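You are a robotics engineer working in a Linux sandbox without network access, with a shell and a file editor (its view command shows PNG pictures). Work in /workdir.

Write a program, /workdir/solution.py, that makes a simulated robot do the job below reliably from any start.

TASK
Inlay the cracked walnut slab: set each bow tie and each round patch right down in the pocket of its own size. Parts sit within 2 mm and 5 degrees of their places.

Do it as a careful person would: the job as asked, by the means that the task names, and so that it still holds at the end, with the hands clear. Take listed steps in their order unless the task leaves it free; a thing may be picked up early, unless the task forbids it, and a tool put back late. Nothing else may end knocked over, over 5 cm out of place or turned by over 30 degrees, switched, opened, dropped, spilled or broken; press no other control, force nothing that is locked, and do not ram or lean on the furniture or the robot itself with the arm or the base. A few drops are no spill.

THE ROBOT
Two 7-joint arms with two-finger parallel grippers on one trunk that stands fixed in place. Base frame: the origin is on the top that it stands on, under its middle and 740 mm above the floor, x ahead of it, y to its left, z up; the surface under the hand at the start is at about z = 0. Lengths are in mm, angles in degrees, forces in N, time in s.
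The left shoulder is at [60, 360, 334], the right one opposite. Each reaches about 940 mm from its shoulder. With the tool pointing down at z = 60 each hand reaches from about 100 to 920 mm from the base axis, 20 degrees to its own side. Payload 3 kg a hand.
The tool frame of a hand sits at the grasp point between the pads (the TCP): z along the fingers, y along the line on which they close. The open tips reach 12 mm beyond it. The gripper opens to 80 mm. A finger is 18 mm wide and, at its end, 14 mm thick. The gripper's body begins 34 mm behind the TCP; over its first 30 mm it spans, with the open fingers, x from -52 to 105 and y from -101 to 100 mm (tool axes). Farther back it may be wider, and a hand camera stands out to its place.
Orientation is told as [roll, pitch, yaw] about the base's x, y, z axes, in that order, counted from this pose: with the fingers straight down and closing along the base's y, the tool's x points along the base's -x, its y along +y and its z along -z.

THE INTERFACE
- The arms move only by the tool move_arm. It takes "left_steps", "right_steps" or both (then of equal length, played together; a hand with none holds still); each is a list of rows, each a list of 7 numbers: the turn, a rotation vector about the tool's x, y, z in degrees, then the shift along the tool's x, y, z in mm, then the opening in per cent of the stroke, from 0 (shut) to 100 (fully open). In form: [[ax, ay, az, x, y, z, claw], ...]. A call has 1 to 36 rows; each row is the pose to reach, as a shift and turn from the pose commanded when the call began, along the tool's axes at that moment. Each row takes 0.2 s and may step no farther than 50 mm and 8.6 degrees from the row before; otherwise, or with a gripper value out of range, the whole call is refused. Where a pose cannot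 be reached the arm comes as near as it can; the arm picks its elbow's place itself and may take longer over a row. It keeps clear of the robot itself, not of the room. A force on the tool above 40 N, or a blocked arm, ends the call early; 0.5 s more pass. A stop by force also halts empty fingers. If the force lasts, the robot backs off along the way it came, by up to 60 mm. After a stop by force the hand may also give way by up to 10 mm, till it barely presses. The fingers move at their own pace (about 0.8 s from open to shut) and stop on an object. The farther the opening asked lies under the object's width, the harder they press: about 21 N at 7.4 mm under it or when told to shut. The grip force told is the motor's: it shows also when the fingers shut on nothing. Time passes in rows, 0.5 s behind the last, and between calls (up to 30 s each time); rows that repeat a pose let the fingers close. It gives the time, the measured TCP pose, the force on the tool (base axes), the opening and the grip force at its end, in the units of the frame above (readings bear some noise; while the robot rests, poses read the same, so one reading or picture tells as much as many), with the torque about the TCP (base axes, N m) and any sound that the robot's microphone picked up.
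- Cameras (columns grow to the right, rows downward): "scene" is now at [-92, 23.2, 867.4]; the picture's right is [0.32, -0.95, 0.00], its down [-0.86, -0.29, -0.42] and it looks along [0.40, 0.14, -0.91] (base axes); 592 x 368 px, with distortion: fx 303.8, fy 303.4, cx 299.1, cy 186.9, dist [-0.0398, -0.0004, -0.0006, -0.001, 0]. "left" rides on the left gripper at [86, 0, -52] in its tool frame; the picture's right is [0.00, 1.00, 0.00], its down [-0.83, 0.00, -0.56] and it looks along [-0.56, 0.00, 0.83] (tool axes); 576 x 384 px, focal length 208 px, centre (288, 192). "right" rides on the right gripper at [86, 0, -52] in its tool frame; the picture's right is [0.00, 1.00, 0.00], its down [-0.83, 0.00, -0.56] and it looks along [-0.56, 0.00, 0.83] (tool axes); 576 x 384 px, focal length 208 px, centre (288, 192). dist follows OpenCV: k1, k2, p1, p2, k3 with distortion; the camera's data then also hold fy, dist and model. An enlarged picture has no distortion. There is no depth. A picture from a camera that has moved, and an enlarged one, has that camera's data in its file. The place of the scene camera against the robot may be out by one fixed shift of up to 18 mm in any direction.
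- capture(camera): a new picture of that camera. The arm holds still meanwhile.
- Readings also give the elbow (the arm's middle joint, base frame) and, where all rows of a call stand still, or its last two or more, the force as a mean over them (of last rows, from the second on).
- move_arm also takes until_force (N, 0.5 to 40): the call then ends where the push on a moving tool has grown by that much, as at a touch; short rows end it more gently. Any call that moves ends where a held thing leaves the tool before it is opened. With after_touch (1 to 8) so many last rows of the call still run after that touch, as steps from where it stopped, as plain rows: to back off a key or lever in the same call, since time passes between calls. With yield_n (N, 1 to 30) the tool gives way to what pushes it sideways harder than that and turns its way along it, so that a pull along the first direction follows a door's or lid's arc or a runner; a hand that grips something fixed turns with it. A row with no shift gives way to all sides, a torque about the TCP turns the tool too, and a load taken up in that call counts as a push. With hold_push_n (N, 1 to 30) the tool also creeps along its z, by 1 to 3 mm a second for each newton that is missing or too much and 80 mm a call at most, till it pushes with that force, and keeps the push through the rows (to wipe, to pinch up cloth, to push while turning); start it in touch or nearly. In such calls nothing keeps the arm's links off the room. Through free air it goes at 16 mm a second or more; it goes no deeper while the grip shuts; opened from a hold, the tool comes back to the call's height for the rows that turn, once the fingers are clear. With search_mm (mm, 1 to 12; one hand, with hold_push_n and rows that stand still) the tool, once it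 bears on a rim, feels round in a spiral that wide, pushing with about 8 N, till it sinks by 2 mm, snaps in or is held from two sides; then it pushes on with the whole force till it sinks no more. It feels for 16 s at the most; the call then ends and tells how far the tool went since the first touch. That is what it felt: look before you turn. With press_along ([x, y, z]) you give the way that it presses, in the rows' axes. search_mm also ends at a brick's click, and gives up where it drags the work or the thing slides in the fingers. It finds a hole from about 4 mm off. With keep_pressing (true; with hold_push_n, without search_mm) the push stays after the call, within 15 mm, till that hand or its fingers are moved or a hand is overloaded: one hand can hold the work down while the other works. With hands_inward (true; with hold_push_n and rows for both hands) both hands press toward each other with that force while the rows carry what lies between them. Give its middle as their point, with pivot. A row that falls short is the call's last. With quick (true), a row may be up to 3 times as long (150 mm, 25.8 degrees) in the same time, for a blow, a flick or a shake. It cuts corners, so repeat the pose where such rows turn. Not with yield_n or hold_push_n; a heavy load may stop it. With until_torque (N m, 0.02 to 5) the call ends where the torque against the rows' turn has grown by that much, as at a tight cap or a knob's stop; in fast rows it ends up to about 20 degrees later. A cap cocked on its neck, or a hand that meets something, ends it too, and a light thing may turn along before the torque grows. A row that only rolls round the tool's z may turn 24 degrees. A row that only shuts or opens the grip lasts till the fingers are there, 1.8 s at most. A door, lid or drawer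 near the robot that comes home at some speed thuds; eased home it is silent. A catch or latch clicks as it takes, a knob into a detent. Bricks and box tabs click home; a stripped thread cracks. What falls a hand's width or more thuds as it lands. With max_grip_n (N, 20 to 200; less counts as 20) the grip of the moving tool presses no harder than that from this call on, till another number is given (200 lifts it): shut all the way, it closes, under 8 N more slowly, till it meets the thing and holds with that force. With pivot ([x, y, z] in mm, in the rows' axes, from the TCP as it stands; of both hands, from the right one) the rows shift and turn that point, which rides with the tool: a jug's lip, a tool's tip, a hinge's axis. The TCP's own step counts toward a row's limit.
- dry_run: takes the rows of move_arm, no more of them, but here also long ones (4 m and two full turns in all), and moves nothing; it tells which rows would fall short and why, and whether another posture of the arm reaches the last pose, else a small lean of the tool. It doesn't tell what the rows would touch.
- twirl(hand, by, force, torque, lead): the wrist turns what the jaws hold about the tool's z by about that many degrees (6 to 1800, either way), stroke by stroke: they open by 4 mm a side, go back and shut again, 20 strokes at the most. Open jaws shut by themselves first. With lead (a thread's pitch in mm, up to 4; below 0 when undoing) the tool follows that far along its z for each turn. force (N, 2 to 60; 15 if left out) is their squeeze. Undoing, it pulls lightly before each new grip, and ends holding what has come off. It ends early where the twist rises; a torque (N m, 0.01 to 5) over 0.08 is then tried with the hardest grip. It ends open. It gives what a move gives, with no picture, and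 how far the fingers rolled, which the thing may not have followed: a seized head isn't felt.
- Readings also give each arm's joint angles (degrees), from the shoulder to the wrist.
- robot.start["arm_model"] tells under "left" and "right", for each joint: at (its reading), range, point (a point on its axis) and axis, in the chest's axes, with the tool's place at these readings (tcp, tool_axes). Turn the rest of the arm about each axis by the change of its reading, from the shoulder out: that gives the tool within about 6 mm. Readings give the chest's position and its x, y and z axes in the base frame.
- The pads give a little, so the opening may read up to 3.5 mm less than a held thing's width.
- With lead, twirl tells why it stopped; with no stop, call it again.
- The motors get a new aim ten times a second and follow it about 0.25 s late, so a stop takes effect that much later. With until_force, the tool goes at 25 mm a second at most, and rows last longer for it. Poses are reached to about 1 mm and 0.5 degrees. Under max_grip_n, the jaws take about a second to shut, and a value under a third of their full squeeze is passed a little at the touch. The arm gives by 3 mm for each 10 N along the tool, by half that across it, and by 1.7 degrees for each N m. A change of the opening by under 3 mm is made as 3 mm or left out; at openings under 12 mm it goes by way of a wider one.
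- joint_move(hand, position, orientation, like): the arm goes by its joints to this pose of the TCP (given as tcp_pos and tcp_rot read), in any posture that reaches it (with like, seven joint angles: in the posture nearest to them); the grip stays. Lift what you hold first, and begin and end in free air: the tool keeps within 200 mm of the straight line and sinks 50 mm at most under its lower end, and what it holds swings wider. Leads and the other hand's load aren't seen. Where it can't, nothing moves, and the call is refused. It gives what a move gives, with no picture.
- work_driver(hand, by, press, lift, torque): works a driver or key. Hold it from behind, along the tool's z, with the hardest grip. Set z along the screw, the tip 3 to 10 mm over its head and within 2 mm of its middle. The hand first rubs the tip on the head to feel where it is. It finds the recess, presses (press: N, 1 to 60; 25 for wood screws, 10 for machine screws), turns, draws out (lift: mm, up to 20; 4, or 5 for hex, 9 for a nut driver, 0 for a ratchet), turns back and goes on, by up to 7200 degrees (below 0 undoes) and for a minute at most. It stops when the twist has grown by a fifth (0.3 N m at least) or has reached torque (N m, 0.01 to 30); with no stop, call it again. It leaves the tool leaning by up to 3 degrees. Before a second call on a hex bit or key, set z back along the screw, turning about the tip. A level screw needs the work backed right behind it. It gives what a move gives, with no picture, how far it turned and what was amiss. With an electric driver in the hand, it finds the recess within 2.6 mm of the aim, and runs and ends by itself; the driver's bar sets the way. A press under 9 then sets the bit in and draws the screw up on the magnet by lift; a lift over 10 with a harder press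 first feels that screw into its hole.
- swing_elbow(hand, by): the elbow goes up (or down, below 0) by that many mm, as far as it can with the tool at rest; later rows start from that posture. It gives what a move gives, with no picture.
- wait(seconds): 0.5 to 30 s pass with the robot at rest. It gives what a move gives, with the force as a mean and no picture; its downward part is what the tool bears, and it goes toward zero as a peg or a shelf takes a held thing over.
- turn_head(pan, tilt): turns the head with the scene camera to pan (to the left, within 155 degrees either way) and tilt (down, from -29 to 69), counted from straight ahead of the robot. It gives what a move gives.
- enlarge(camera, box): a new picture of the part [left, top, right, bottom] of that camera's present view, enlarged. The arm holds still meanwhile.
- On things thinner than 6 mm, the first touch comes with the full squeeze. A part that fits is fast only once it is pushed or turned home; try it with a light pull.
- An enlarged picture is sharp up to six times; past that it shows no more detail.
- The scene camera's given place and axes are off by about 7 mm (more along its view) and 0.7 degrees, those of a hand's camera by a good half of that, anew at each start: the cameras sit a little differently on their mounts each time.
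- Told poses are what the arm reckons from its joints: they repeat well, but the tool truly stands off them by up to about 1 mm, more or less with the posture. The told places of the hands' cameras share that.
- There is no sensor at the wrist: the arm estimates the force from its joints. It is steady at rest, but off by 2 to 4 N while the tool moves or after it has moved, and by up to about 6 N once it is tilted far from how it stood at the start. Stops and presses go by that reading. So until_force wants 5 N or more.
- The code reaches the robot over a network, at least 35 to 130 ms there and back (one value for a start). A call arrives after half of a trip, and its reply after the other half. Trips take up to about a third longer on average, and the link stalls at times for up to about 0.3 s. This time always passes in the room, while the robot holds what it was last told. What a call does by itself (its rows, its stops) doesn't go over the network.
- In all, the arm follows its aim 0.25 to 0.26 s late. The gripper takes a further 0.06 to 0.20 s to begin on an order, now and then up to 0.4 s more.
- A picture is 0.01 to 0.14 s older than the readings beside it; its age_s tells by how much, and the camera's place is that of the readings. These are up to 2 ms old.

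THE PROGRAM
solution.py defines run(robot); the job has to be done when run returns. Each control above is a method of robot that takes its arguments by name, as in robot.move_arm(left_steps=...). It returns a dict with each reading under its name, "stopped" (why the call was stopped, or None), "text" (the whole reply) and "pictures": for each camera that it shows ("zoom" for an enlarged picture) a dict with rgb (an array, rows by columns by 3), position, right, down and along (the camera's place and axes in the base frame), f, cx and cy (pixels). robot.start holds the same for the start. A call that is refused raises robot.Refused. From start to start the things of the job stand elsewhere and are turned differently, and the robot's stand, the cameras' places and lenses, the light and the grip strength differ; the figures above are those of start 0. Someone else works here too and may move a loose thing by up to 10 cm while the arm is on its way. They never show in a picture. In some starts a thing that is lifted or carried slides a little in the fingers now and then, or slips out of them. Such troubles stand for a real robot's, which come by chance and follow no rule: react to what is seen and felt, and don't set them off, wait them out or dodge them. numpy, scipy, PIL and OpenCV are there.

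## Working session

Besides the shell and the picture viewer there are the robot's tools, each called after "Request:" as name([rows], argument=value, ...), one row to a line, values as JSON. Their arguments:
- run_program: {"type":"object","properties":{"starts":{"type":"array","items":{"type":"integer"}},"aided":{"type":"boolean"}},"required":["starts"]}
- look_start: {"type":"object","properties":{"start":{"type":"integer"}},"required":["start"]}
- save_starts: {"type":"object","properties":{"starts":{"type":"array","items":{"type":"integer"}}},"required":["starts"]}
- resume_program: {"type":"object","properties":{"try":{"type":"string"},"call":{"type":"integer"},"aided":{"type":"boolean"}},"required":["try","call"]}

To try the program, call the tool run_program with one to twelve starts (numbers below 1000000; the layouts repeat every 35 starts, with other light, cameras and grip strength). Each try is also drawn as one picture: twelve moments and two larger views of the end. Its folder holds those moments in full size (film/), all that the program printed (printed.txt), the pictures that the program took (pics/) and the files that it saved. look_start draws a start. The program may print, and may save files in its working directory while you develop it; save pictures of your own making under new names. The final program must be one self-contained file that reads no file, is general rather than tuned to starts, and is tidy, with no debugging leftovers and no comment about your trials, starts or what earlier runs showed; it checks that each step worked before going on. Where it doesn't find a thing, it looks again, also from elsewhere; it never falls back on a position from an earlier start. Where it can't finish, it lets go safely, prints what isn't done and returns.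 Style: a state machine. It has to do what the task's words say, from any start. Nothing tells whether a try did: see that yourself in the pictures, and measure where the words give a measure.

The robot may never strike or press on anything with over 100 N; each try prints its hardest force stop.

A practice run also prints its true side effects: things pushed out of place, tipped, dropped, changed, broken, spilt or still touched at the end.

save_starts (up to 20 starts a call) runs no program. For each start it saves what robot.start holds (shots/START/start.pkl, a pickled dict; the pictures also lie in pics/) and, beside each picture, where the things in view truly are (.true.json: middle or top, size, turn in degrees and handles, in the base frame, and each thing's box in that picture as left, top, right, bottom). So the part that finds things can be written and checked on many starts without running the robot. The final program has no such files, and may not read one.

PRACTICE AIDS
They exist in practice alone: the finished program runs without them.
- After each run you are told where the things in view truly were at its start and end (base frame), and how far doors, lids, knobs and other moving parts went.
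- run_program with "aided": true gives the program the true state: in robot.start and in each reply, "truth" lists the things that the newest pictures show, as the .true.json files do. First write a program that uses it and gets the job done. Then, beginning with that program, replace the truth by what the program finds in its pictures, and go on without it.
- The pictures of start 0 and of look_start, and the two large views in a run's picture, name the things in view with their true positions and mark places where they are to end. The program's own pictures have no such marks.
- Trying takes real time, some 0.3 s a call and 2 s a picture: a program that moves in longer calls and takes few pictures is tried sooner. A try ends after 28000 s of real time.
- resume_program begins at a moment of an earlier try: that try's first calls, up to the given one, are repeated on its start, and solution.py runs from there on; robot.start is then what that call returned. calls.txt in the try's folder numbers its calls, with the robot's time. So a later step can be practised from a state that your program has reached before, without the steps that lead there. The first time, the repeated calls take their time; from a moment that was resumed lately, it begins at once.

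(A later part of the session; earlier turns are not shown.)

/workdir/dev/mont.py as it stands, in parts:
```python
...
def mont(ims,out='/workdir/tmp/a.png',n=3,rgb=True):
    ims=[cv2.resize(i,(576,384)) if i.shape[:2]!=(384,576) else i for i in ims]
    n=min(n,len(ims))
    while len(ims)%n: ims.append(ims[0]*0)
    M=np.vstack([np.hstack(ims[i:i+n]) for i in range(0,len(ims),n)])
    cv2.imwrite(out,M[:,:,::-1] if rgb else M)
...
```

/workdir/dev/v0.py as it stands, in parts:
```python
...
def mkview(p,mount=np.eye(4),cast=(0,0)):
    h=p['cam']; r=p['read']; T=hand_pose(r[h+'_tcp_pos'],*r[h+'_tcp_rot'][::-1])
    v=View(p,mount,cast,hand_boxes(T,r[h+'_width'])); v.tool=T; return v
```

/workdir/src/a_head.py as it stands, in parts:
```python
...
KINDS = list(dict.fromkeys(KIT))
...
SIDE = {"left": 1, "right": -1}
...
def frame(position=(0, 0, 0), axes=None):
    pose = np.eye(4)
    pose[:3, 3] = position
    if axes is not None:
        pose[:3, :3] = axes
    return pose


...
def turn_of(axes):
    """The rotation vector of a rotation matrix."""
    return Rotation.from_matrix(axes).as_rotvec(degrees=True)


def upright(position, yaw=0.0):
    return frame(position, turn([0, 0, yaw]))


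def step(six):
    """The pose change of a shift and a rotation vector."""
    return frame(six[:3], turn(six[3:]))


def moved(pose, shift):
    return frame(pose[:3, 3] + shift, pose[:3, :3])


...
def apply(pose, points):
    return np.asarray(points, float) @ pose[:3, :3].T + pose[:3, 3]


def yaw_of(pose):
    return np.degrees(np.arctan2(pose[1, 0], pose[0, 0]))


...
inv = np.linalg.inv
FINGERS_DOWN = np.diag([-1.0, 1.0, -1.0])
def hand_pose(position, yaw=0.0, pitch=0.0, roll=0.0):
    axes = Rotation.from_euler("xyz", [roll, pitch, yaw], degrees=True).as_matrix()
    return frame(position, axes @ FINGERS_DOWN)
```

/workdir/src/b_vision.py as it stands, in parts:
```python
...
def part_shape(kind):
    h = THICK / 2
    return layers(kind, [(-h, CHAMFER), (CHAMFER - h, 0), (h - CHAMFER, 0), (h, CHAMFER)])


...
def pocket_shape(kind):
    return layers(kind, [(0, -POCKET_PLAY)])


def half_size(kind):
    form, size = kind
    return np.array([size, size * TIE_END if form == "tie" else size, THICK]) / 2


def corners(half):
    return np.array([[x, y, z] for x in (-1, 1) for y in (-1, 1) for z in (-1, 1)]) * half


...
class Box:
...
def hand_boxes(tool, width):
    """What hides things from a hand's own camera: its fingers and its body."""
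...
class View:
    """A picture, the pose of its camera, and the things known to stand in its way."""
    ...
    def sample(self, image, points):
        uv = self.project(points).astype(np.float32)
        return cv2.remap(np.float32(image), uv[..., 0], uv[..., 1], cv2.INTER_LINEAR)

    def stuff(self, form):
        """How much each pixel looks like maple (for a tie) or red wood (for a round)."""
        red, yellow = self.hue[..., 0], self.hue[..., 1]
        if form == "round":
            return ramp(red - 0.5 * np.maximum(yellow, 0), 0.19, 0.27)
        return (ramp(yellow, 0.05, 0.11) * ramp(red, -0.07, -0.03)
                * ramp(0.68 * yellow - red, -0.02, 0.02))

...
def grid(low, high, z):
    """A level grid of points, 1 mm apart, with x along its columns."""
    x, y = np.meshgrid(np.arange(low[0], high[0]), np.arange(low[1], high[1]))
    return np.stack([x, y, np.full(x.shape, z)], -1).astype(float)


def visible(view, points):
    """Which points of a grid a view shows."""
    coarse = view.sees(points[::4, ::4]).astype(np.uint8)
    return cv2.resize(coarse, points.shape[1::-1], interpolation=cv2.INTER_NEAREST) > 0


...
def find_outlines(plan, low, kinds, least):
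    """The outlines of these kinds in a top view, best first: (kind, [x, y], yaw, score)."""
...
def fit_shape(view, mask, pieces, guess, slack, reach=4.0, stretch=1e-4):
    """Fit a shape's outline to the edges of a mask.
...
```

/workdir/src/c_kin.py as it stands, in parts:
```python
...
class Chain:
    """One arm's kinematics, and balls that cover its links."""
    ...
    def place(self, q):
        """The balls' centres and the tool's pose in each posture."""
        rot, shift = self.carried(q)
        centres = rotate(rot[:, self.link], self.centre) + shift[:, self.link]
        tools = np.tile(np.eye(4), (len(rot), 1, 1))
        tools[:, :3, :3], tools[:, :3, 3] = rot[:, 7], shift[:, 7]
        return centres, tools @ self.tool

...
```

```bash
cd /workdir && cat src/c_kin.py && cat dev/base.py dev/v0.py dev/mont.py
```

```text
# ------------------------------------------------------------------ arm geometry

def spins(axis, angles):
    """Rotation matrices about one axis by many angles (radians)."""
    k = np.cross(np.eye(3), axis)
    a = np.asarray(angles)[..., None, None]
    return np.eye(3) + np.sin(a) * k + (1 - np.cos(a)) * (k @ k)


def angle_about(axis, u, v):
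    """The turn about an axis that brings u toward v (radians)."""
    return np.arctan2(np.cross(u, v) @ axis, (u * v).sum(-1) - (u @ axis) * (v @ axis))


def two_turns(first, second, u, v, branch):
    """Angles a, b about two square axes with spin(first, a) spin(second, b) u = v."""
    along_first, along_second = v @ first, u @ second
    rest = (u * u).sum(-1) - along_first ** 2 - along_second ** 2
    across = branch * np.sqrt(np.where(rest >= 0, rest, np.nan))
    middle = (along_first[..., None] * first + along_second[..., None] * second
              + across[..., None] * np.cross(first, second))
    return angle_about(first, middle, v), angle_about(second, u, middle)


def rotate(matrices, v):
    return (matrices @ v[..., None])[..., 0]


POST = np.array([[0, 0, 15, 50], [0, 0, 60, 42], [35, 0, 95, 32], [-25, 0, 95, 32],
                 [-80, 0, 100, 35]] + [[17 - 0.226 * z, 0, z, 26] for z in range(130, 900, 40)])
GRIPPER = np.array([[0, y, z, 26] for y in (-78, -39, 0, 39, 78) for z in (-59, -95)]
                   + [[90, 0, -60, 22], [55, 0, -80, 14], [-38, 0, -60, 20]], float)


class Chain:
    """One arm's kinematics, and balls that cover its links."""

    def __init__(self, model, chest, tool, side):
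        self.at = np.array(model["at"])
        self.low, self.high = np.array(model["range"]).T
        self.point = np.array(model["point"]) + chest
        self.axis = unit(np.array(model["axis"]))
        self.tool = tool
        self.shoulder = shoulder = self.point[0]
        elbow, wrist, flange = self.point[[3, 4, 6]]
        foot, axis, z = shoulder * [1, 1, 0], self.axis, tool[:3, 2]
        upper = unit(self.point[2] - shoulder)
        fore = axis[4] * np.sign(axis[4] @ (wrist - elbow))
        inner = -side * axis[5]
        balls = [(0, foot + [0, 0, 20], 76)]
        balls += [(0, foot + [x, y, 5], 62) for x in (-55, -105) for y in (-36, 36)]
        balls += [(0, foot + [0, 0, h], 62) for h in range(70, 300, 45)]
        balls += [(1, shoulder + s * axis[1], 62) for s in (-60, 0, 60)]
        balls += [(2, shoulder + s * upper, 60) for s in (80, 150, 220)]
        balls += [(3, elbow + s * axis[3], 60) for s in (-55, 0, 55)]
        balls += [(4, wrist - s * fore, 57) for s in (340, 280, 220)]
        balls += [(5, wrist - s * fore + t * inner, r)
                  for s, t, r in ((150, 50, 42), (80, 80, 36), (0, 70, 52))]
        balls += [(6, wrist, 46)] + [(6, flange - s * z, 46) for s in (150, 107, 65)]
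        balls += [(7, flange - 30 * z, 46)]
        balls += [(7, apply(tool, b[:3]), b[3]) for b in GRIPPER]
        self.link, self.centre, self.radius = (np.array(c) for c in zip(*balls))

    def carried(self, q):
        """How far each link has come from the model's posture, as rotations and shifts."""
        change = np.radians(np.atleast_2d(q) - self.at)
        rot, shift = [np.tile(np.eye(3), (len(change), 1, 1))], [np.zeros((len(change), 3))]
        for j in range(7):
            own = spins(self.axis[j], change[:, j])
            shift.append(shift[-1] + rotate(rot[-1], self.point[j] - own @ self.point[j]))
            rot.append(rot[-1] @ own)
        return np.stack(rot, 1), np.stack(shift, 1)

    def place(self, q):
        """The balls' centres and the tool's pose in each posture."""
        rot, shift = self.carried(q)
        centres = rotate(rot[:, self.link], self.centre) + shift[:, self.link]
        tools = np.tile(np.eye(4), (len(rot), 1, 1))
        tools[:, :3, :3], tools[:, :3, 3] = rot[:, 7], shift[:, 7]
        return centres, tools @ self.tool

    def postures(self, pose, spare=4.0):
        """A fine sample of the postures that reach a pose, with room in every joint."""
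        a, shoulder, elbow, wrist = self.axis, self.shoulder, self.point[3], self.point[4]
        last = np.radians(np.arange(self.low[6], self.high[6], 2.0) - self.at[6])
        last = np.tile(last, 4)
        wrist_way = np.repeat([1, 1, -1, -1], len(last) // 4)
        shoulder_way = np.repeat([1, -1, 1, -1], len(last) // 4)
        goal = pose @ inv(self.tool)
        undo = spins(a[6], -last)
        whole = goal[:3, :3] @ undo
        reach = apply(goal, undo @ (wrist - self.point[6]) + self.point[6]) - shoulder
        u, v = wrist - elbow, shoulder - elbow
        with np.errstate(invalid="ignore"):
            cosine = (u @ u + v @ v - (reach ** 2).sum(1)) / (2 * np.sqrt((u @ u) * (v @ v)))
            inside = angle_about(a[3], u, v)
            bend = inside - np.sign(inside) * np.arccos(cosine)
        bent = spins(a[3], bend)
        back = bent.transpose(0, 2, 1) @ v - u
        q5, q6 = two_turns(a[4], a[5], -rotate(whole.transpose(0, 2, 1), reach), back, wrist_way)
        first = whole @ (bent @ spins(a[4], q5) @ spins(a[5], q6)).transpose(0, 2, 1)
        q1, q2 = two_turns(a[0], a[1], np.tile(a[2], (len(last), 1)), first @ a[2], shoulder_way)
        rest = (spins(a[0], q1) @ spins(a[1], q2)).transpose(0, 2, 1) @ first
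        q3 = angle_about(a[2], np.tile(a[1], (len(last), 1)), rest @ a[1])
        q = self.at + np.degrees(np.stack([q1, q2, q3, bend, q5, q6, last], 1))
        middle = (self.low + self.high) / 2
        q = middle + wrap(q[np.isfinite(q).all(1)] - middle)
        return q[((q > self.low + spare) & (q < self.high - spare)).all(1)]

    def own_gap(self, centres, others):
        """The least gap between the arm and itself, the head's post or other balls."""
        def gap(mine, where, radii):
            far = np.linalg.norm(centres[:, mine, None] - where[:, None], axis=-1)
            return (far - self.radius[mine, None] - radii).min((1, 2))
        trunk, upper = self.link <= 1, self.link == 2
        return np.minimum.reduce([
            gap(self.link >= 5, centres[:, trunk], self.radius[trunk]),
            gap(self.link >= 6, centres[:, upper], self.radius[upper]),
            gap(self.link >= 2, others[None, :, :3], others[:, 3])])


import numpy as np, pickle, time, os
from scipy.spatial.transform import Rotation as Rot
R0=np.diag([-1.,1.,-1.])
def rpy(r): return Rot.from_euler('xyz',r,degrees=True).as_matrix()@R0
def down(yaw,pitch=0,roll=0):
    return Rot.from_euler('z',yaw,degrees=True).as_matrix()@Rot.from_euler('xy',[roll,pitch],degrees=True).as_matrix()@R0
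class Bot:
    def __init__(s,robot):
        s.r=robot; s.last=dict(robot.start); s.claw={'left':100,'right':100}; s.pics=[]
    def upd(s,r):
        s.last.update({k:v for k,v in r.items() if k!='pictures'}); return r
    def pose(s,h): return np.array(s.last[h+'_tcp_pos'],float), rpy(s.last[h+'_tcp_rot'])
    def rows(s,h,p,R,claw=None,step=45,ang=8):
        p0,Ra=s.pose(h)
        if claw is None: claw=s.claw[h]
        if R is None: R=Ra
        d=Ra.T@(np.array(p,float)-p0); w=Rot.from_matrix(Ra.T@R).as_rotvec(degrees=True)
        n=max(1,int(np.ceil(max(np.linalg.norm(d)/step,np.linalg.norm(w)/ang))))
        return [[*map(float,w*k/n),*map(float,d*k/n),claw] for k in range(1,n+1)]
    def go(s,h,p,R=None,claw=None,step=45,**kw):
        if claw is not None: s.claw[h]=claw
        while True:
            rows=s.rows(h,p,R,claw,step)
            r=s.upd(s.r.move_arm(**{h+'_steps':rows[:36]},**kw))
            if len(rows)<=36 or r['stopped']: break
        if not getattr(s,'quiet',0): print(h,'go',np.round(p,1),'->',r[h+'_tcp_pos'],r[h+'_tcp_rot'],'F',r[h+'_contact_force'],'w',r[h+'_width'],r[h+'_gripper_force'],r['stopped'],'q',r[h+'_joint angles'],'t',r['time_s'])
        extra=[l for l in r['text'].split('\n') if not l.startswith(('left_','right_','chest','head','time_s','left joints','right joints'))]
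        if extra: print('   ',extra)
        return r
    def shot(s,cam,box=None,tag=''):
        r=s.r.capture(camera=cam) if box is None else s.r.enlarge(camera=cam,box=[int(b) for b in box])
        p=dict(r['pictures']['zoom' if box is not None else cam]); p['cam']=cam; p['tag']=tag; p['box']=box
        p['read']={k:v for k,v in s.last.items() if k.startswith(cam+'_')}; p['truth']=r.get('truth')
        s.pics.append(p); return p
    def save(s): pickle.dump(s.pics,open('pics.pkl','wb'))
import pickle,time,sys,glob
sys.path.insert(0,'/workdir/dev')
for f in sorted(glob.glob('/workdir/src/[a-e]_*.py')): exec(compile(open(f).read(),f,'exec'))
from mont import mont
def draw(im,view,pieces,pose,c=(0,255,0)):
    pts,_=silhouette(view,pieces,pose); X=apply(pose,pts); s=view.sees(X)
    for u,k in zip(view.project(X),s): cv2.circle(im,tuple(int(round(v)) for v in u),0 if k else 1,c if k else (255,0,255),-1)
def mkview(p,mount=np.eye(4),cast=(0,0)):
    h=p['cam']; r=p['read']; T=hand_pose(r[h+'_tcp_pos'],*r[h+'_tcp_rot'][::-1])
    v=View(p,mount,cast,hand_boxes(T,r[h+'_width'])); v.tool=T; return v
import pickle,cv2,numpy as np,sys
def mont(ims,out='/workdir/tmp/a.png',n=3,rgb=True):
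    ims=[cv2.resize(i,(576,384)) if i.shape[:2]!=(384,576) else i for i in ims]
    n=min(n,len(ims))
    while len(ims)%n: ims.append(ims[0]*0)
    M=np.vstack([np.hstack(ims[i:i+n]) for i in range(0,len(ims),n)])
    cv2.imwrite(out,M[:,:,::-1] if rgb else M)
if __name__=='__main__':
    P=pickle.load(open(sys.argv[1]+'/pics.pkl','rb'))
    idx=eval(sys.argv[2]) if len(sys.argv)>2 else range(len(P))
    print([(i,P[i]['tag'],round(P[i]['f'])) for i in idx])
    mont([P[i]['rgb'] for i in idx])
```

```bash
cd /workdir && cat dev/k1.py dev/v1.py dev/geo2.py dev/e3.py; python3 dev/mont.py runs/008_start4 "range(12)"
```

```text
import pickle,time,sys
sys.path.insert(0,'/workdir/dev')
exec(open('/workdir/src/a_head.py').read()); exec(open('/workdir/src/c_kin.py').read())
def chains(s=4):
    d=pickle.load(open(f'/workdir/shots/{s}/start.pkl','rb'))
    return {h:Chain(d['arm_model'][h],np.array(d['chest position']),hand_pose(d[h+'_tcp_pos'],*d[h+'_tcp_rot'][::-1]),SIDE[h]) for h in SIDE}
if __name__=='__main__':
    C=chains(); c=C['right']
    for q in [[-58.4,-54.5,92.3,173.8,88.1,54.7,33.1],[-53.0,-57.6,89.5,173.7,85.9,57.9,35.4],[-57.9,-56.9,92.3,173.6,87.8,57.0,34.0],[-49.5,-59.4,81.3,173.7,78.7,61.7,39.6],[18.5,28.1,32.1,104.4,8.5,71.3,45.9]]:
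        ce,T=c.place(q); print(T[0,:3,3].round(1),c.own_gap(ce,POST).round(1), c.own_gap(ce,POST[:1]+[0,0,-1000,0]).round(1))
    for h in SIDE:
      for T in (hand_pose([400,100,200],0,30),hand_pose([450,SIDE[h]*400,23],90),hand_pose([360,SIDE[h]*360,23],90)):
        t=time.time(); q=C[h].postures(T); ce,TT=C[h].place(q); g=C[h].own_gap(ce,POST); dt=time.time()-t
        k=np.argsort(abs(q[:,2])+abs(q[:,4]))[:3]
        print(h,len(q),abs(TT-T).max((0,)).max().round(3),dt,q[k].round(0).tolist(),g[k].round())
    from geo1 import proj
    from mont import mont
    ims=[]
    for f,i in [('005_start13',0),('005_start13',1),('005_start13',2),('010_start4',1),('010_start4',4),('007_start15',2)]:
        P=pickle.load(open(f'/workdir/runs/{f}/pics.pkl','rb')); p=P[i]; im=p['rgb'].copy(); B=[POST]
        for h in SIDE:
            k=C[h].link==0; B.append(np.c_[C[h].centre[k],C[h].radius[k]])
        if f=='007_start15':
            for h,pp in zip(SIDE,P):
                ce,_=C[h].place(pp['read'][h+'_joint angles']); B.append(np.c_[ce[0],C[h].radius])
        for b in np.vstack(B):
            z=(b[:3]-p['position'])@p['along']
            if z>60: cv2.circle(im,tuple(int(v) for v in proj(p,b[:3])),int(b[3]*p['f']/z),(255,255,0))
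        ims.append(im)
    mont(ims)
exec(open('/workdir/dev/v0.py').read())
P=pickle.load(open('/workdir/runs/008_start4/pics.pkl','rb'))
M=step(np.array([-5.05,.1,8.9,-.44,.1,-.22])); ims=[]
v=mkview(P[5],M); cast=np.median(v.hue.reshape(-1,2),0); print(cast)
K=('tie',96)
for i in (5,6,7,8,9,11,12,13):
    v=mkview(P[i],M,cast); m=v.stuff('tie'); t=time.time()
    if i<=8:
        f=fit_shape(v,m,part_shape(K),upright([313,-355,10.5],-84),[3,3,.01,.01,.01,3],stretch=.02)
    else:
        f=fit_shape(v,m,part_shape(K),v.tool@frame([0,0,12.5],FINGERS_DOWN),[3,1,2,1,5,1])
    H=inv(v.tool)@f.pose@frame(axes=FINGERS_DOWN)
    print(i,f.pose[:3,3].round(2),round(yaw_of(f.pose),2),'s',round(f.scale,4),round(f.seen,2),round(f.agree,2),'hand',H[:3,3].round(2),turn_of(H[:3,:3]).round(2),round(time.time()-t,2))
    im=P[i]['rgb'].copy(); draw(im,v,part_shape(K),f.pose)
    if i>=11:
        v.blockers.append(Box(f.pose,half_size(K)+1.5)); g=upright([350,155,39],4); h=v.hollow(g[:3,3])
        f=fit_shape(v,h,pocket_shape(K),g,[3,3,.7,.01,.01,3]); print('   pocket',f.pose[:3,3].round(2),round(yaw_of(f.pose),2),f.seen,f.agree); draw(im,v,pocket_shape(K),f.pose,(255,255,0))
    else: h=m*0
    if i in (6,7,9,12):
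        ims+= [im,np.uint8(255*np.stack([v.stuff('round'),m,h],-1))]
mont(ims,n=4)
from geo1 import *
ties={0:(342,160,11,96),1:(362,102,-9,84),2:(367,47,7,72),3:(372,-9,-5,72),4:(386,-63,10,60),5:(387,-116,-12,60),6:(382,-168,7,48),7:(385,-215,-15,48)}
rnds={8:(280,96,35),9:(434,-175,30),10:(288,-87,25),11:(444,70,20),12:(287,-229,20)}
def tie_pts(x,y,th,L,W,w,n=14):
    V=np.array([[L,-W],[L,W],[0,w],[-L,W],[-L,-W],[0,-w]])/2
    t=np.linspace(.1,.9,n)[:,None]
    X=np.concatenate([V[i]*(1-t)+V[(i+1)%6]*t for i in range(6)]); T=np.concatenate([np.repeat([V[(i+1)%6]-V[i]],n,0) for i in range(6)])
    c,s=np.cos(np.radians(th)),np.sin(np.radians(th)); R=np.array([[c,-s],[s,c]])
    T=T@R.T; T/=np.linalg.norm(T,axis=1)[:,None]
    return X@R.T+[x,y],np.c_[T[:,1],-T[:,0]]
def rnd_pts(x,y,D,n=60):
    a=np.arange(n)*2*np.pi/n; N=np.c_[np.cos(a),np.sin(a)]; return N*D/2+[x,y],N
def pts(q): return tie_pts(*q) if len(q)==6 else rnd_pts(*q)
def edges(p,g,X,N,z,d,rng):
    uv=proj(p,np.c_[X,np.full(len(X),z)],d); T=np.c_[-N[:,1],N[:,0]]
    t=proj(p,np.c_[X+T*.1,np.full(len(X),z)],d)-uv; n=np.c_[t[:,1],-t[:,0]]; n/=np.linalg.norm(n,axis=1)[:,None]
    o=proj(p,np.c_[X+N*.1,np.full(len(X),z)],d)-uv; n*=np.sign((o*n).sum(1))[:,None]
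    s=np.arange(-rng-2,rng+2.01,.25); S=uv[:,None]+n[:,None]*s[None,:,None]
    pr=map_coordinates(g,[S[...,1],S[...,0]],order=1,mode='nearest'); gr=gaussian_filter1d(pr,3,axis=1,order=1)*4
    k=gr[:,8:-8].argmax(1)+8; i=np.arange(len(k)); a,b,c=gr[i,k-1],gr[i,k],gr[i,k+1]
    off=s[k]+.25*np.clip(.5*(a-c)/(a-2*b+c-1e-9),-1,1)
    ok=(uv>3).all(1)&(uv<[572,355]).all(1)&(b>4)
    return uv+n*off[:,None],n,ok
def solve(idx,free_f,gam=1):
  Q={k:np.array([x,y,t,L+1,L*.375+1,L*.15+1.]) for k,(x,y,t,L) in ties.items()}; Q.update({k:np.array([x,y,D+1.]) for k,(x,y,D) in rnds.items()})
  G=[(P[i]['rgb']/255.)**gam for i in idx]; G=[g.mean(2)*255*(3 if gam>1 else 1) for g in G]
  d=np.array([0,0,9.,0,0,0]); z=39.; fs=1.; E=np.zeros((len(idx),6))
  for rng in (12,8,5,3,2,2):
    obs=[]
    for j,i in enumerate(idx):
        p=dict(P[i]); p['f']*=fs
        for k,q in Q.items():
            X,N=pts(q); uv,n,ok=edges(p,G[j],X,N,z,d+E[j],rng)
            if ok.mean()>.7: obs.append((j,k,uv,n,ok))
    keys=list(Q); x0=np.r_[d,z,fs,E.ravel(),np.concatenate([Q[k] for k in keys])]
    def un(x):
        o=8+E.size; q={}
        for k in keys: q[k]=x[o:o+len(Q[k])]; o+=len(Q[k])
        return x[:6],x[6],x[7],x[8:8+E.size].reshape(E.shape),q
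    def res(x):
        d,z,fs,E,q=un(x); r=[]
        for j,k,uv,n,ok in obs:
            p=dict(P[idx[j]]); p['f']*=fs
            X,N=pts(q[k]); r.append((((proj(p,np.c_[X,np.full(len(X),z)],d+E[j])-uv)*n).sum(1))[ok]/.3)
        return np.concatenate(r+[d/[4,4,8,.5,.5,.5],[(z-39)/1,(fs-1)/(0.05 if free_f else 1e-5)],(E/[.2,.2,.2,.03,.03,.03]).ravel()])
    s=least_squares(res,x0,loss='soft_l1',max_nfev=15,x_scale='jac'); d,z,fs,E,Q=un(s.x)
  print('d',d.round(2),'z',round(z,2),'fs',round(fs,4),'med',np.median(abs(s.fun))*.3); print(E.round(2))
  for k,q in Q.items(): print(k,q.round(2))
  return d,fs
if __name__=='__main__':
    solve(range(5),True); solve(range(5),False,2.2)
def proj(p,X):
    d=np.array(X,float)-p['position']; z=d@p['along']
    return np.stack([p['cx']+p['f']*(d@p['right'])/z,p['cy']+p['f']*(d@p['down'])/z],-1)
def cam(b,h):
    p,R=b.pose(h)
    return dict(position=p+R@[86,0,-52],right=R@[0,1,0],down=R@[-.8272,0,-.562],along=R@[-.562,0,.8272],f=208,cx=288,cy=192)
def zoom(b,h,c,r,tag):
    P=np.array([[c[0]+i*r[0],c[1]+j*r[1],c[2]] for i in(-1,1) for j in(-1,1)])
    uv=proj(cam(b,h),P); lo=np.maximum(uv.min(0),0); hi=np.minimum(uv.max(0),[576,384])
    return b.shot(h,[lo[0],lo[1],hi[0],hi[1]],tag)
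def run(robot):
    b=Bot(robot)
    for h in ('left','right'):
        p,R=b.pose(h); b.go(h,[p[0],p[1],max(p[2],370)])
    b.go('left',[250,650,380],down(40))
    h='right'
    for y in (100,-40,-180):
        b.go(h,[400,y,200],down(0,30))
        zoom(b,h,[360,y,39],[110,110],'slab')
    b.go(h,[400,-40,180],down(70,20)); zoom(b,h,[360,-40,39],[110,110],'slab')
    b.go(h,[400,-40,180],down(-70,20)); zoom(b,h,[360,-40,39],[110,110],'slab')
    b.go(h,[313,-355,120],down(-84)); zoom(b,h,[313,-355,10],[40,65],'part')
    b.go(h,[313,-355,50],down(-84),claw=45); zoom(b,h,[313,-355,10],[40,65],'part')
    b.go(h,[313,-355,23],down(-84),step=15); b.shot(h,None,'pre')
    r=b.upd(robot.move_arm(right_steps=[[0,0,0,0,0,0,0]]*2)); print(r['text']); b.claw[h]=0
    b.shot(h,None,'grip')
    b.go(h,[313,-355,100],down(-84),step=25); b.shot(h,None,'lift')
    b.go(h,[370,150,100],down(0)); b.shot(h,None,'over')
    b.shot(h,[170,30,406,290],'over')
    b.go(h,[370,150,70],down(0)); b.shot(h,[170,30,406,290],'over')
    b.go(h,[400,150,70],down(0)); b.shot(h,[170,30,406,290],'over')
    b.go(h,[313,-355,100],down(-84))
    b.go(h,[313,-355,23],down(-84),step=15)
    r=b.upd(robot.move_arm(right_steps=[[0,0,0,0,0,0,45]]*2)); b.claw[h]=45
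    b.go(h,[313,-355,100],down(-84))
    b.go(h,[299,-477,60],down(-84),claw=60); zoom(b,h,[299,-477,10],[25,25],'round')
    b.go(h,[299,-477,100],down(-84))
    b.save()
[(0, 'slab', 432), (1, 'slab', 434), (2, 'slab', 434), (3, 'slab', 306), (4, 'slab', 308), (5, 'part', 624), (6, 'part', 427), (7, 'pre', 208), (8, 'grip', 208), (9, 'lift', 208), (10, 'over', 208), (11, 'over', 307)]
```

View /workdir/tmp/a.png

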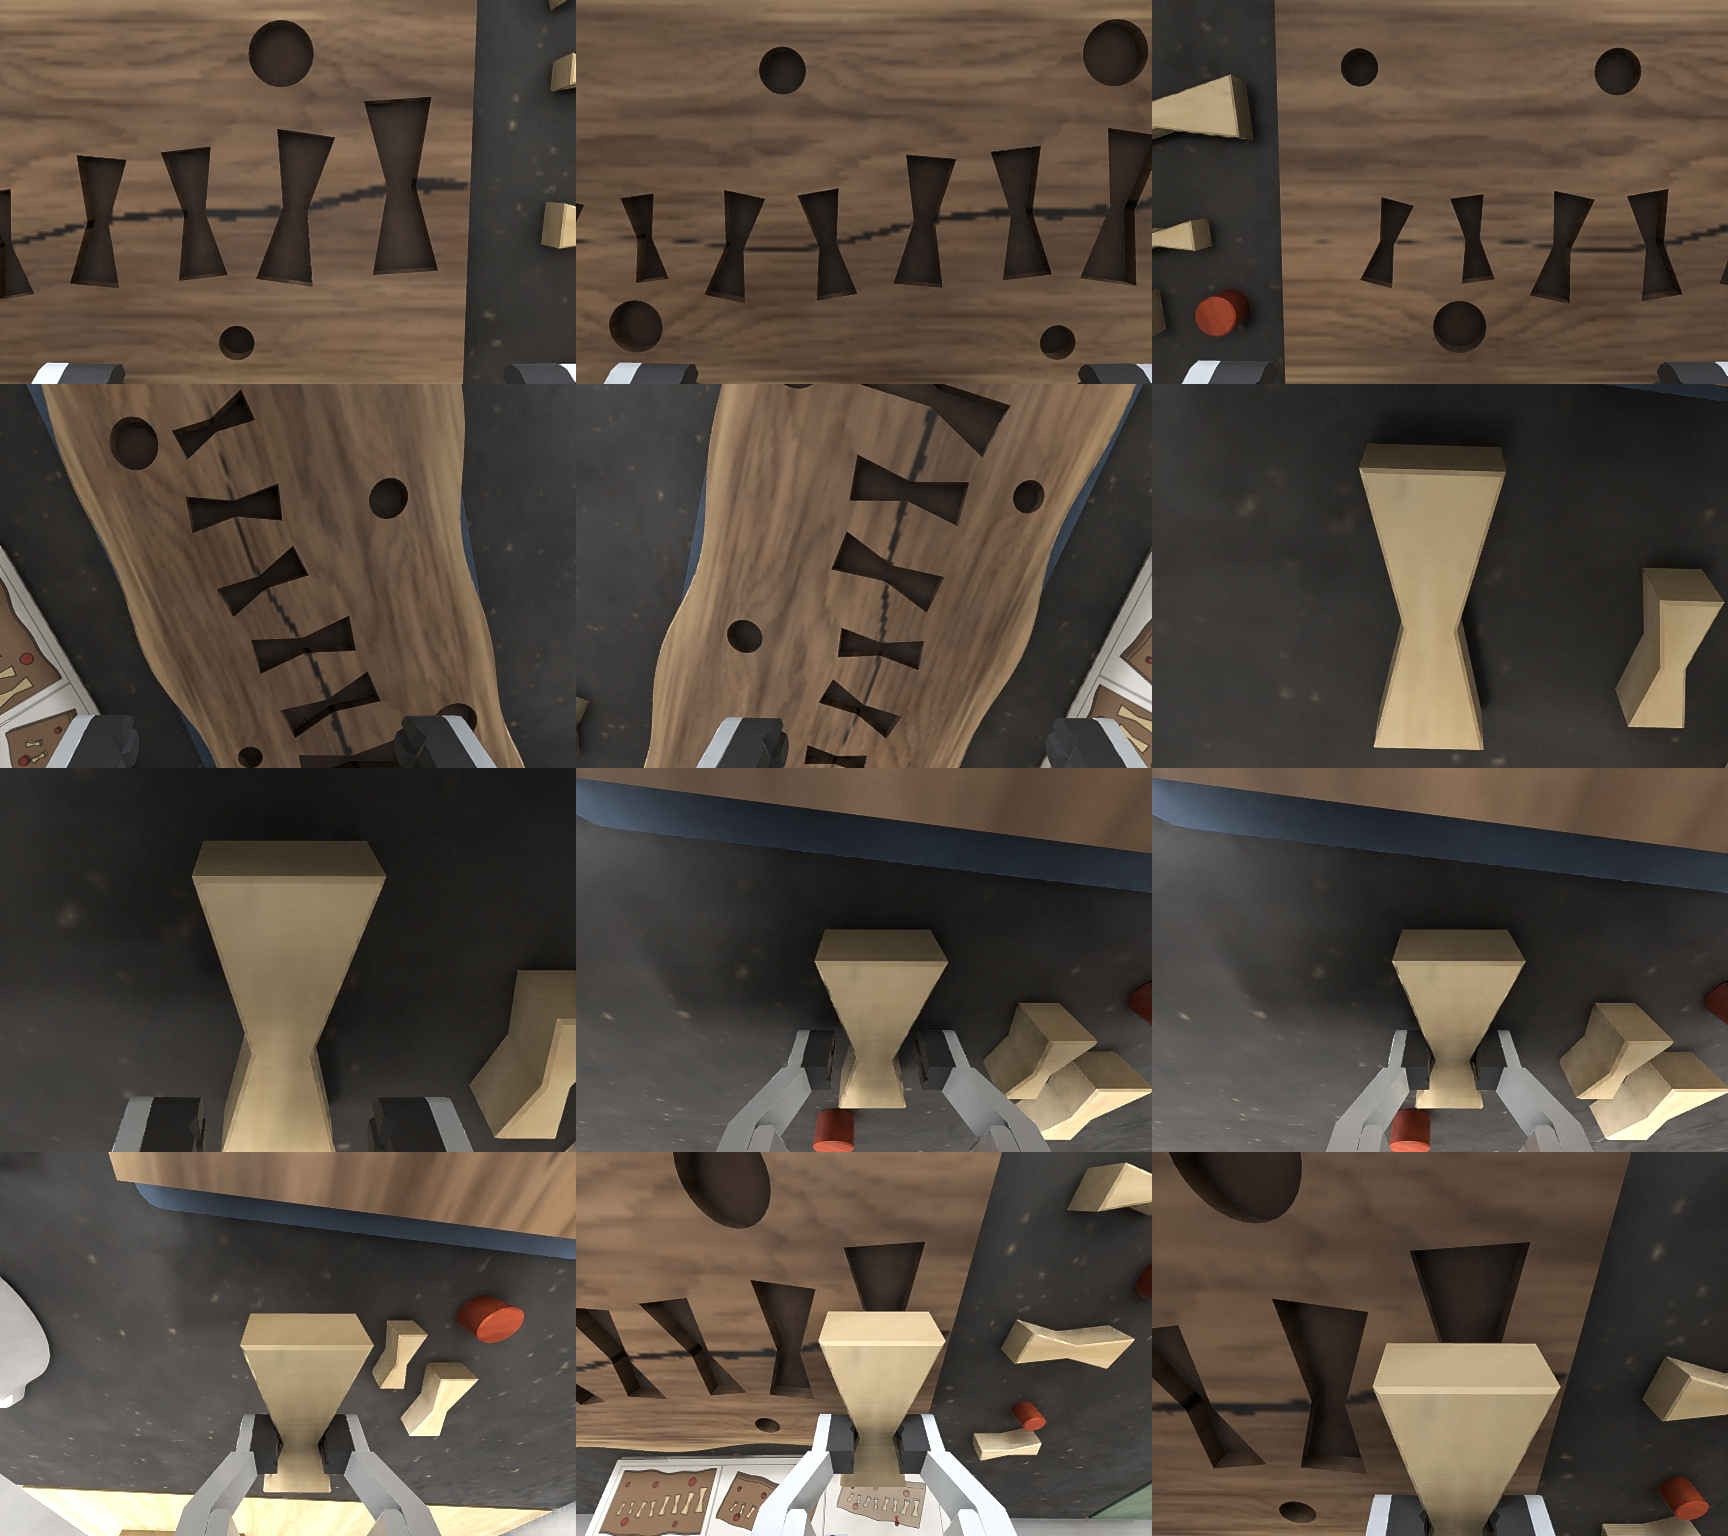

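```bash
cd /workdir && cat > dev/v2.py <<'E'
exec(open('/workdir/dev/v0.py').read())
P=pickle.load(open('/workdir/runs/008_start4/pics.pkl','rb'))
M=step(np.array([-5.05,.1,8.9,-.44,.1,-.22])); ims=[]
v=mkview(P[5],M); cast=np.median(v.hue.reshape(-1,2),0)
for i in (11,12,13):
    v=mkview(P[i],M,cast)
    ims+=[P[i]['rgb'],cv2.applyColorMap(np.uint8(np.clip((v.light-2.8)*110,0,255)),cv2.COLORMAP_JET)[...,::-1]]
mont(ims,n=2)
E
python3 dev/v2.py
```

```text
(no output)
```

View /workdir/tmp/a.png

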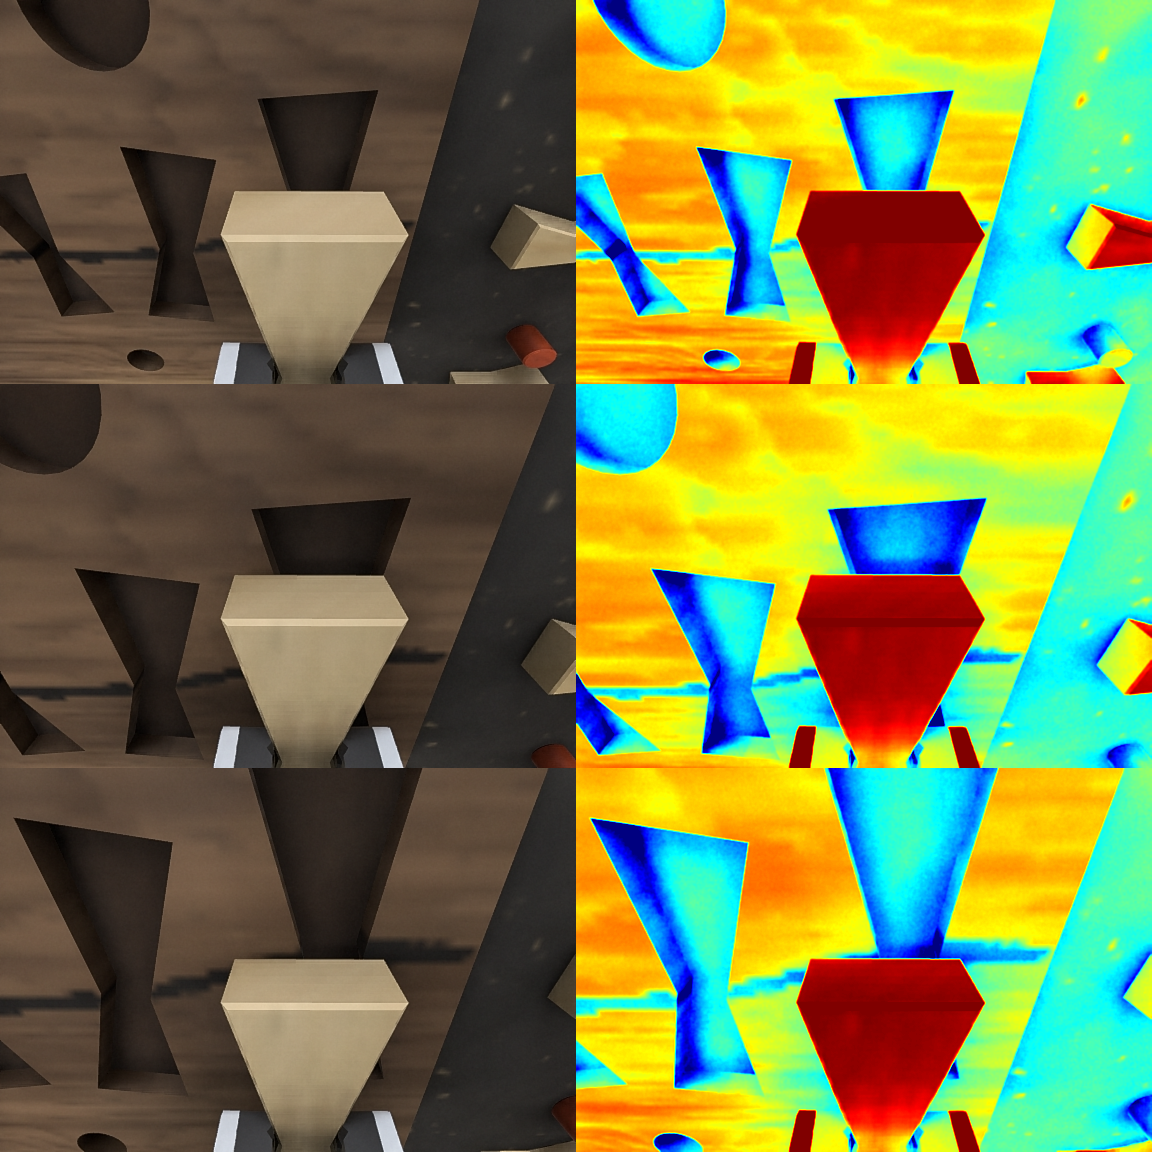

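```bash
cd /workdir && cat > src/d_arm.py <<'E'
# ------------------------------------------------------------------ one arm and its camera

CAMERA = frame([86, 0, -52], np.array([[0, 1, 0], [-0.829, 0, -0.559], [-0.559, 0, 0.829]]).T)
STROKE = 80.0


class Arm:
    """Moves one hand, keeps its readings, and takes pictures with its camera."""

    def __init__(self, robot, name):
        self.robot, self.name, self.side = robot, name, SIDE[name]
        self.read(robot.start)
        self.chain = Chain(robot.start["arm_model"][name],
                           np.array(robot.start["chest position"]), self.pose, self.side)
        self.opening = self.width
        self.mount = np.eye(4)  # the camera's true place against its told one
        self.cast = (0.0, 0.0)  # the camera's colour cast
        self.lens = robot.start["pictures"][name]

    def read(self, reply):
        def own(key):
            return np.array(reply[f"{self.name}_{key}"], float)
        self.pose = hand_pose(own("tcp_pos"), *own("tcp_rot")[::-1])
        self.joints, self.width = own("joint angles"), float(own("width"))
        self.force, self.stopped = own("contact_force"), reply.get("stopped")

    def play(self, rows, **options):
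        claw = float(np.clip(100 * self.opening / STROKE, 0, 100))
        steps = [[*map(float, row), claw] for row in rows]
        self.read(self.robot.move_arm(**{f"{self.name}_steps": steps}, **options))

    def rows_to(self, goal, pace):
        change = inv(self.pose) @ goal
        row = np.r_[turn_of(change[:3, :3]), change[:3, 3]]
        count = int(max(np.linalg.norm(row[:3]) / 6, np.linalg.norm(row[3:]) / pace)) + 1
        return [row * (k + 1) / count for k in range(count)]

    def go(self, goal, pace=25.0, **options):
        """Move the tool straight to a pose, by pace mm a row.  True if nothing stopped it."""
        while True:
            rows = self.rows_to(goal, pace)
            self.play(rows[:36], **options)
            if self.stopped or len(rows) <= 36:
                return not self.stopped

    def miss(self, goal):
        """How far the tool is off a pose, as the shift of a point 40 mm from the TCP."""
        change = inv(self.pose) @ goal
        return np.hypot(np.linalg.norm(change[:3, 3]), 0.7 * np.linalg.norm(turn_of(change[:3, :3])))

    def settle(self, goal, within):
        """Correct the tool's pose until it reads as asked."""
        for _ in range(4):
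            if self.miss(goal) < within or not self.go(goal):
                break
        return self.miss(goal) < max(3 * within, 1.0)

    def jaws(self, opening):
        self.opening = opening
        self.play([np.zeros(6)] * 2)

    def swing(self, posture):
        """Go to a posture by the joints.  True if it got there."""
        pose = self.chain.place(posture)[1][0]
        angles = Rotation.from_matrix(pose[:3, :3] @ FINGERS_DOWN).as_euler("xyz", degrees=True)
        try:
            self.read(self.robot.joint_move(hand=self.name, position=pose[:3, 3].tolist(),
                                            orientation=angles.tolist(), like=posture.tolist()))
        except self.robot.Refused:
            return False
        return not self.stopped

    def look(self, points=None, blockers=()):
        """A view from the hand's camera, enlarged to the given points if there are any."""
        if points is None:
            picture = self.robot.capture(camera=self.name)["pictures"][self.name]
        else:
            local = apply(inv(self.pose @ CAMERA @ self.mount), points)
            uv = (local[:, :2] / np.maximum(local[:, 2:], 10) * self.lens["f"]
                  + [self.lens["cx"], self.lens["cy"]])
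            size = np.array(self.lens["rgb"].shape[1::-1])
            low, high = uv.min(0).clip(0, size), uv.max(0).clip(0, size)
            span = size * np.clip(((high - low) / size).max(), 1 / 6, 1)
            low = ((low + high - span) / 2).clip(0, size - span)
            box = [int(round(v)) for v in (*low, *(low + span))]
            picture = self.robot.enlarge(camera=self.name, box=box)["pictures"]["zoom"]
        return View(picture, self.mount, self.cast, [*hand_boxes(self.pose, self.width), *blockers])


E
cat > dev/log.py <<'E'

# ---- dev only: logging wrapper
import pickle as _pk, time as _tm
_PICS=[]; _VERB=[1]
class _Rob:
    def __init__(s,r): s._r=r; s.start=r.start; s.Refused=r.Refused; s.last=dict(r.start); s.n=0; s.truth=r.start.get('truth')
    def __getattr__(s,name):
        f=getattr(s._r,name)
        def call(**kw):
            s.n+=1
            try: r=f(**kw)
            except s.Refused as e:
                print(f'#{s.n} {name} REFUSED {e}'); raise
            s.last.update({k:v for k,v in r.items() if k!='pictures'})
            if r.get('truth') and r.get('pictures'): s.truth=r['truth']
            if name in('capture','enlarge'):
                h=kw['camera']; p=dict(r['pictures']['zoom' if name=='enlarge' else h]); p['cam']=h; p['tag']=f'#{s.n}'; p['truth']=r.get('truth')
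                p['read']={k:v for k,v in s.last.items() if k.startswith(h+'_')}; _PICS.append(p)
                if _VERB[0]: print(f'#{s.n} {name} {h} pic{len(_PICS)-1}')
            elif name!='dry_run':
                extra=[l for l in r['text'].split('\n') if l and not l.startswith(('left_','right_','chest','head','time_s','left joints','right joints'))]
                h=kw.get('hand') or ('left' if 'left_steps' in kw else 'right')
                o={k:v for k,v in kw.items() if k not in('left_steps','right_steps','hand','position','orientation','like')}
                if _VERB[0] or r['stopped']: print(f"#{s.n} t{r['time_s']} {name[:5]} {h[0]} {o or ''}",r[h+'_tcp_pos'],r[h+'_tcp_rot'],'F',r[h+'_contact_force'],'w',r[h+'_width'],'q',[round(v) for v in r[h+'_joint angles']],r['stopped'] or '',extra or '')
            return r
        return call
_run=run
def run(robot):
    try: _run(_Rob(robot))
    finally: _pk.dump(_PICS,open('pics.pkl','wb'))
E
cat > dev/e6.py <<'E'
def run(robot):
    L,R=Arm(robot,'left'),Arm(robot,'right')
    for a in (L,R): a.go(moved(a.pose,[0,0,max(0,370-a.pose[2,3])]),45)
    L.go(hand_pose([250,650,380],40),45)
    a=R; a.mount=step(np.array([-5.05,.1,8.9,-.44,.1,-.22]))
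    for K,g,pk in ((('tie',96),upright([313,-355,10.5],-84),upright([350,155,39],4)),(('round',20),None,upright([287,-229,39],0))):
        if g is None:
            a.go(hand_pose([340,-450,200],-84),45); v=a.look()
            T=[t for t in robot.truth if 'patch' in str(t).lower() and '20' in str(t)]
            print(T[:3])
            pts=grid([200,-600],[500,-300],19); m=v.stuff('round')
            plan=np.minimum(v.sample(m,pts),v.sample(m,pts-[0,0,17]))*visible(v,pts)
            F=find_outlines(plan,[200,-600],[k for k in KINDS if k[0]=='round'],.5); print(F)
            g=upright([*[f for f in F if f[0]==K][0][1],10.5],-84)
        a.opening=36 if K[0]=='tie' else 36
        a.go(moved(hand_pose(g[:3,3],yaw_of(g)),[0,0,110]),45)
        v=a.look(apply(g,corners(half_size(K)+12)))
        if K[0]=='tie':
            a.cast=np.median(v.hue.reshape(-1,2),0); v=a.look(apply(g,corners(half_size(K)+12)))
        f=fit_shape(v,v.stuff(K[0]),part_shape(K),g,[3,3,.01,.01,.01,3 if K[0]=='tie' else 0]); print('part',f.pose[:3,3].round(2),yaw_of(f.pose),f.seen,f.agree)
        G=hand_pose([*f.pose[:2,3],23.5],yaw_of(f.pose))
        a.go(moved(G,[0,0,25])); a.settle(moved(G,[0,0,25]),.3); a.go(G,until_force=8); a.jaws(0)
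        H=inv(a.pose)@f.pose
        a.go(moved(a.pose,[0,0,70])); a.go(hand_pose([pk[0,3]+max(0,K[1]-36),pk[1,3],100],yaw_of(pk)))
        def aim(H):
            a.go(hand_pose([pk[0,3]+max(0,K[1]-36),pk[1,3],100],yaw_of(pk)))
            v=a.look(apply(a.pose@H,corners(half_size(K)+6)))
            f=fit_shape(v,v.stuff(K[0]),part_shape(K),a.pose@H,[3,1,2,1,5,1 if K[0]=='tie' else 0]); H=inv(a.pose)@f.pose
            print('inhand',H[:3,3].round(2),turn_of(H[:3,:3]@FINGERS_DOWN).round(2),round(f.seen,2),round(f.agree,2))
            v=a.look(apply(pk,corners(half_size(K)*[1,1,0]+[8,8,0])),[Box(f.pose,half_size(K)+1)])
            f=fit_shape(v,-v.light/.7,pocket_shape(K),pk,[3,3,.3,.01,.01,3 if K[0]=='tie' else 0]); print('pocket',f.pose[:3,3].round(2),round(yaw_of(f.pose),2),round(f.seen,2),round(f.agree,2))
            return H,f.pose
        for off in ([0,0,0],[.6,0,0],[0,.6,0],[0,-1,0],[-1,0,0],[0,1.6,0],[1.6,0,0],[0,0,1.5] if K[0]=='tie' else [0,-1.6,0],[0,0,0]):
            H,P=aim(H); print('=== off',off)
            seat=upright([P[0,3]+off[0],P[1,3]+off[1],39.5],yaw_of(P)+off[2])@inv(H)
            a.go(moved(seat,[0,0,30])); a.go(moved(seat,[0,0,12.5])); a.settle(moved(seat,[0,0,12.5]),.15)
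            a.go(moved(seat,[0,0,-4]),3,until_force=12)
            print('   left',(a.pose[:3,3]-seat[:3,3]).round(2))
            a.play([np.zeros(6)]*4,hold_push_n=15)
            print('   left',(a.pose[:3,3]-seat[:3,3]).round(2))
            last=a.pose
            if off==[0,0,0] and getattr(a,'n',0): a.n=0; break
            a.n=1
            a.go(moved(a.pose,[0,0,30]),5)
        a.jaws(a.width+10); a.go(moved(a.pose,[0,0,60])); S=upright([*P[:2,3],39.5],yaw_of(P))
        v=a.look(apply(S,corners(half_size(K)+12)))
        a.jaws(0); a.go(hand_pose([*P[:2,3],66],yaw_of(P))); a.go(hand_pose([*P[:2,3],55],yaw_of(P)),2,until_force=10); a.play([np.zeros(6)]*4,hold_push_n=20)
        a.go(moved(a.pose,[0,0,70])); a.look()
E
cat src/a_head.py src/b_vision.py src/c_kin.py src/d_arm.py dev/e6.py dev/log.py > solution.py
```

```text
(no output)
```

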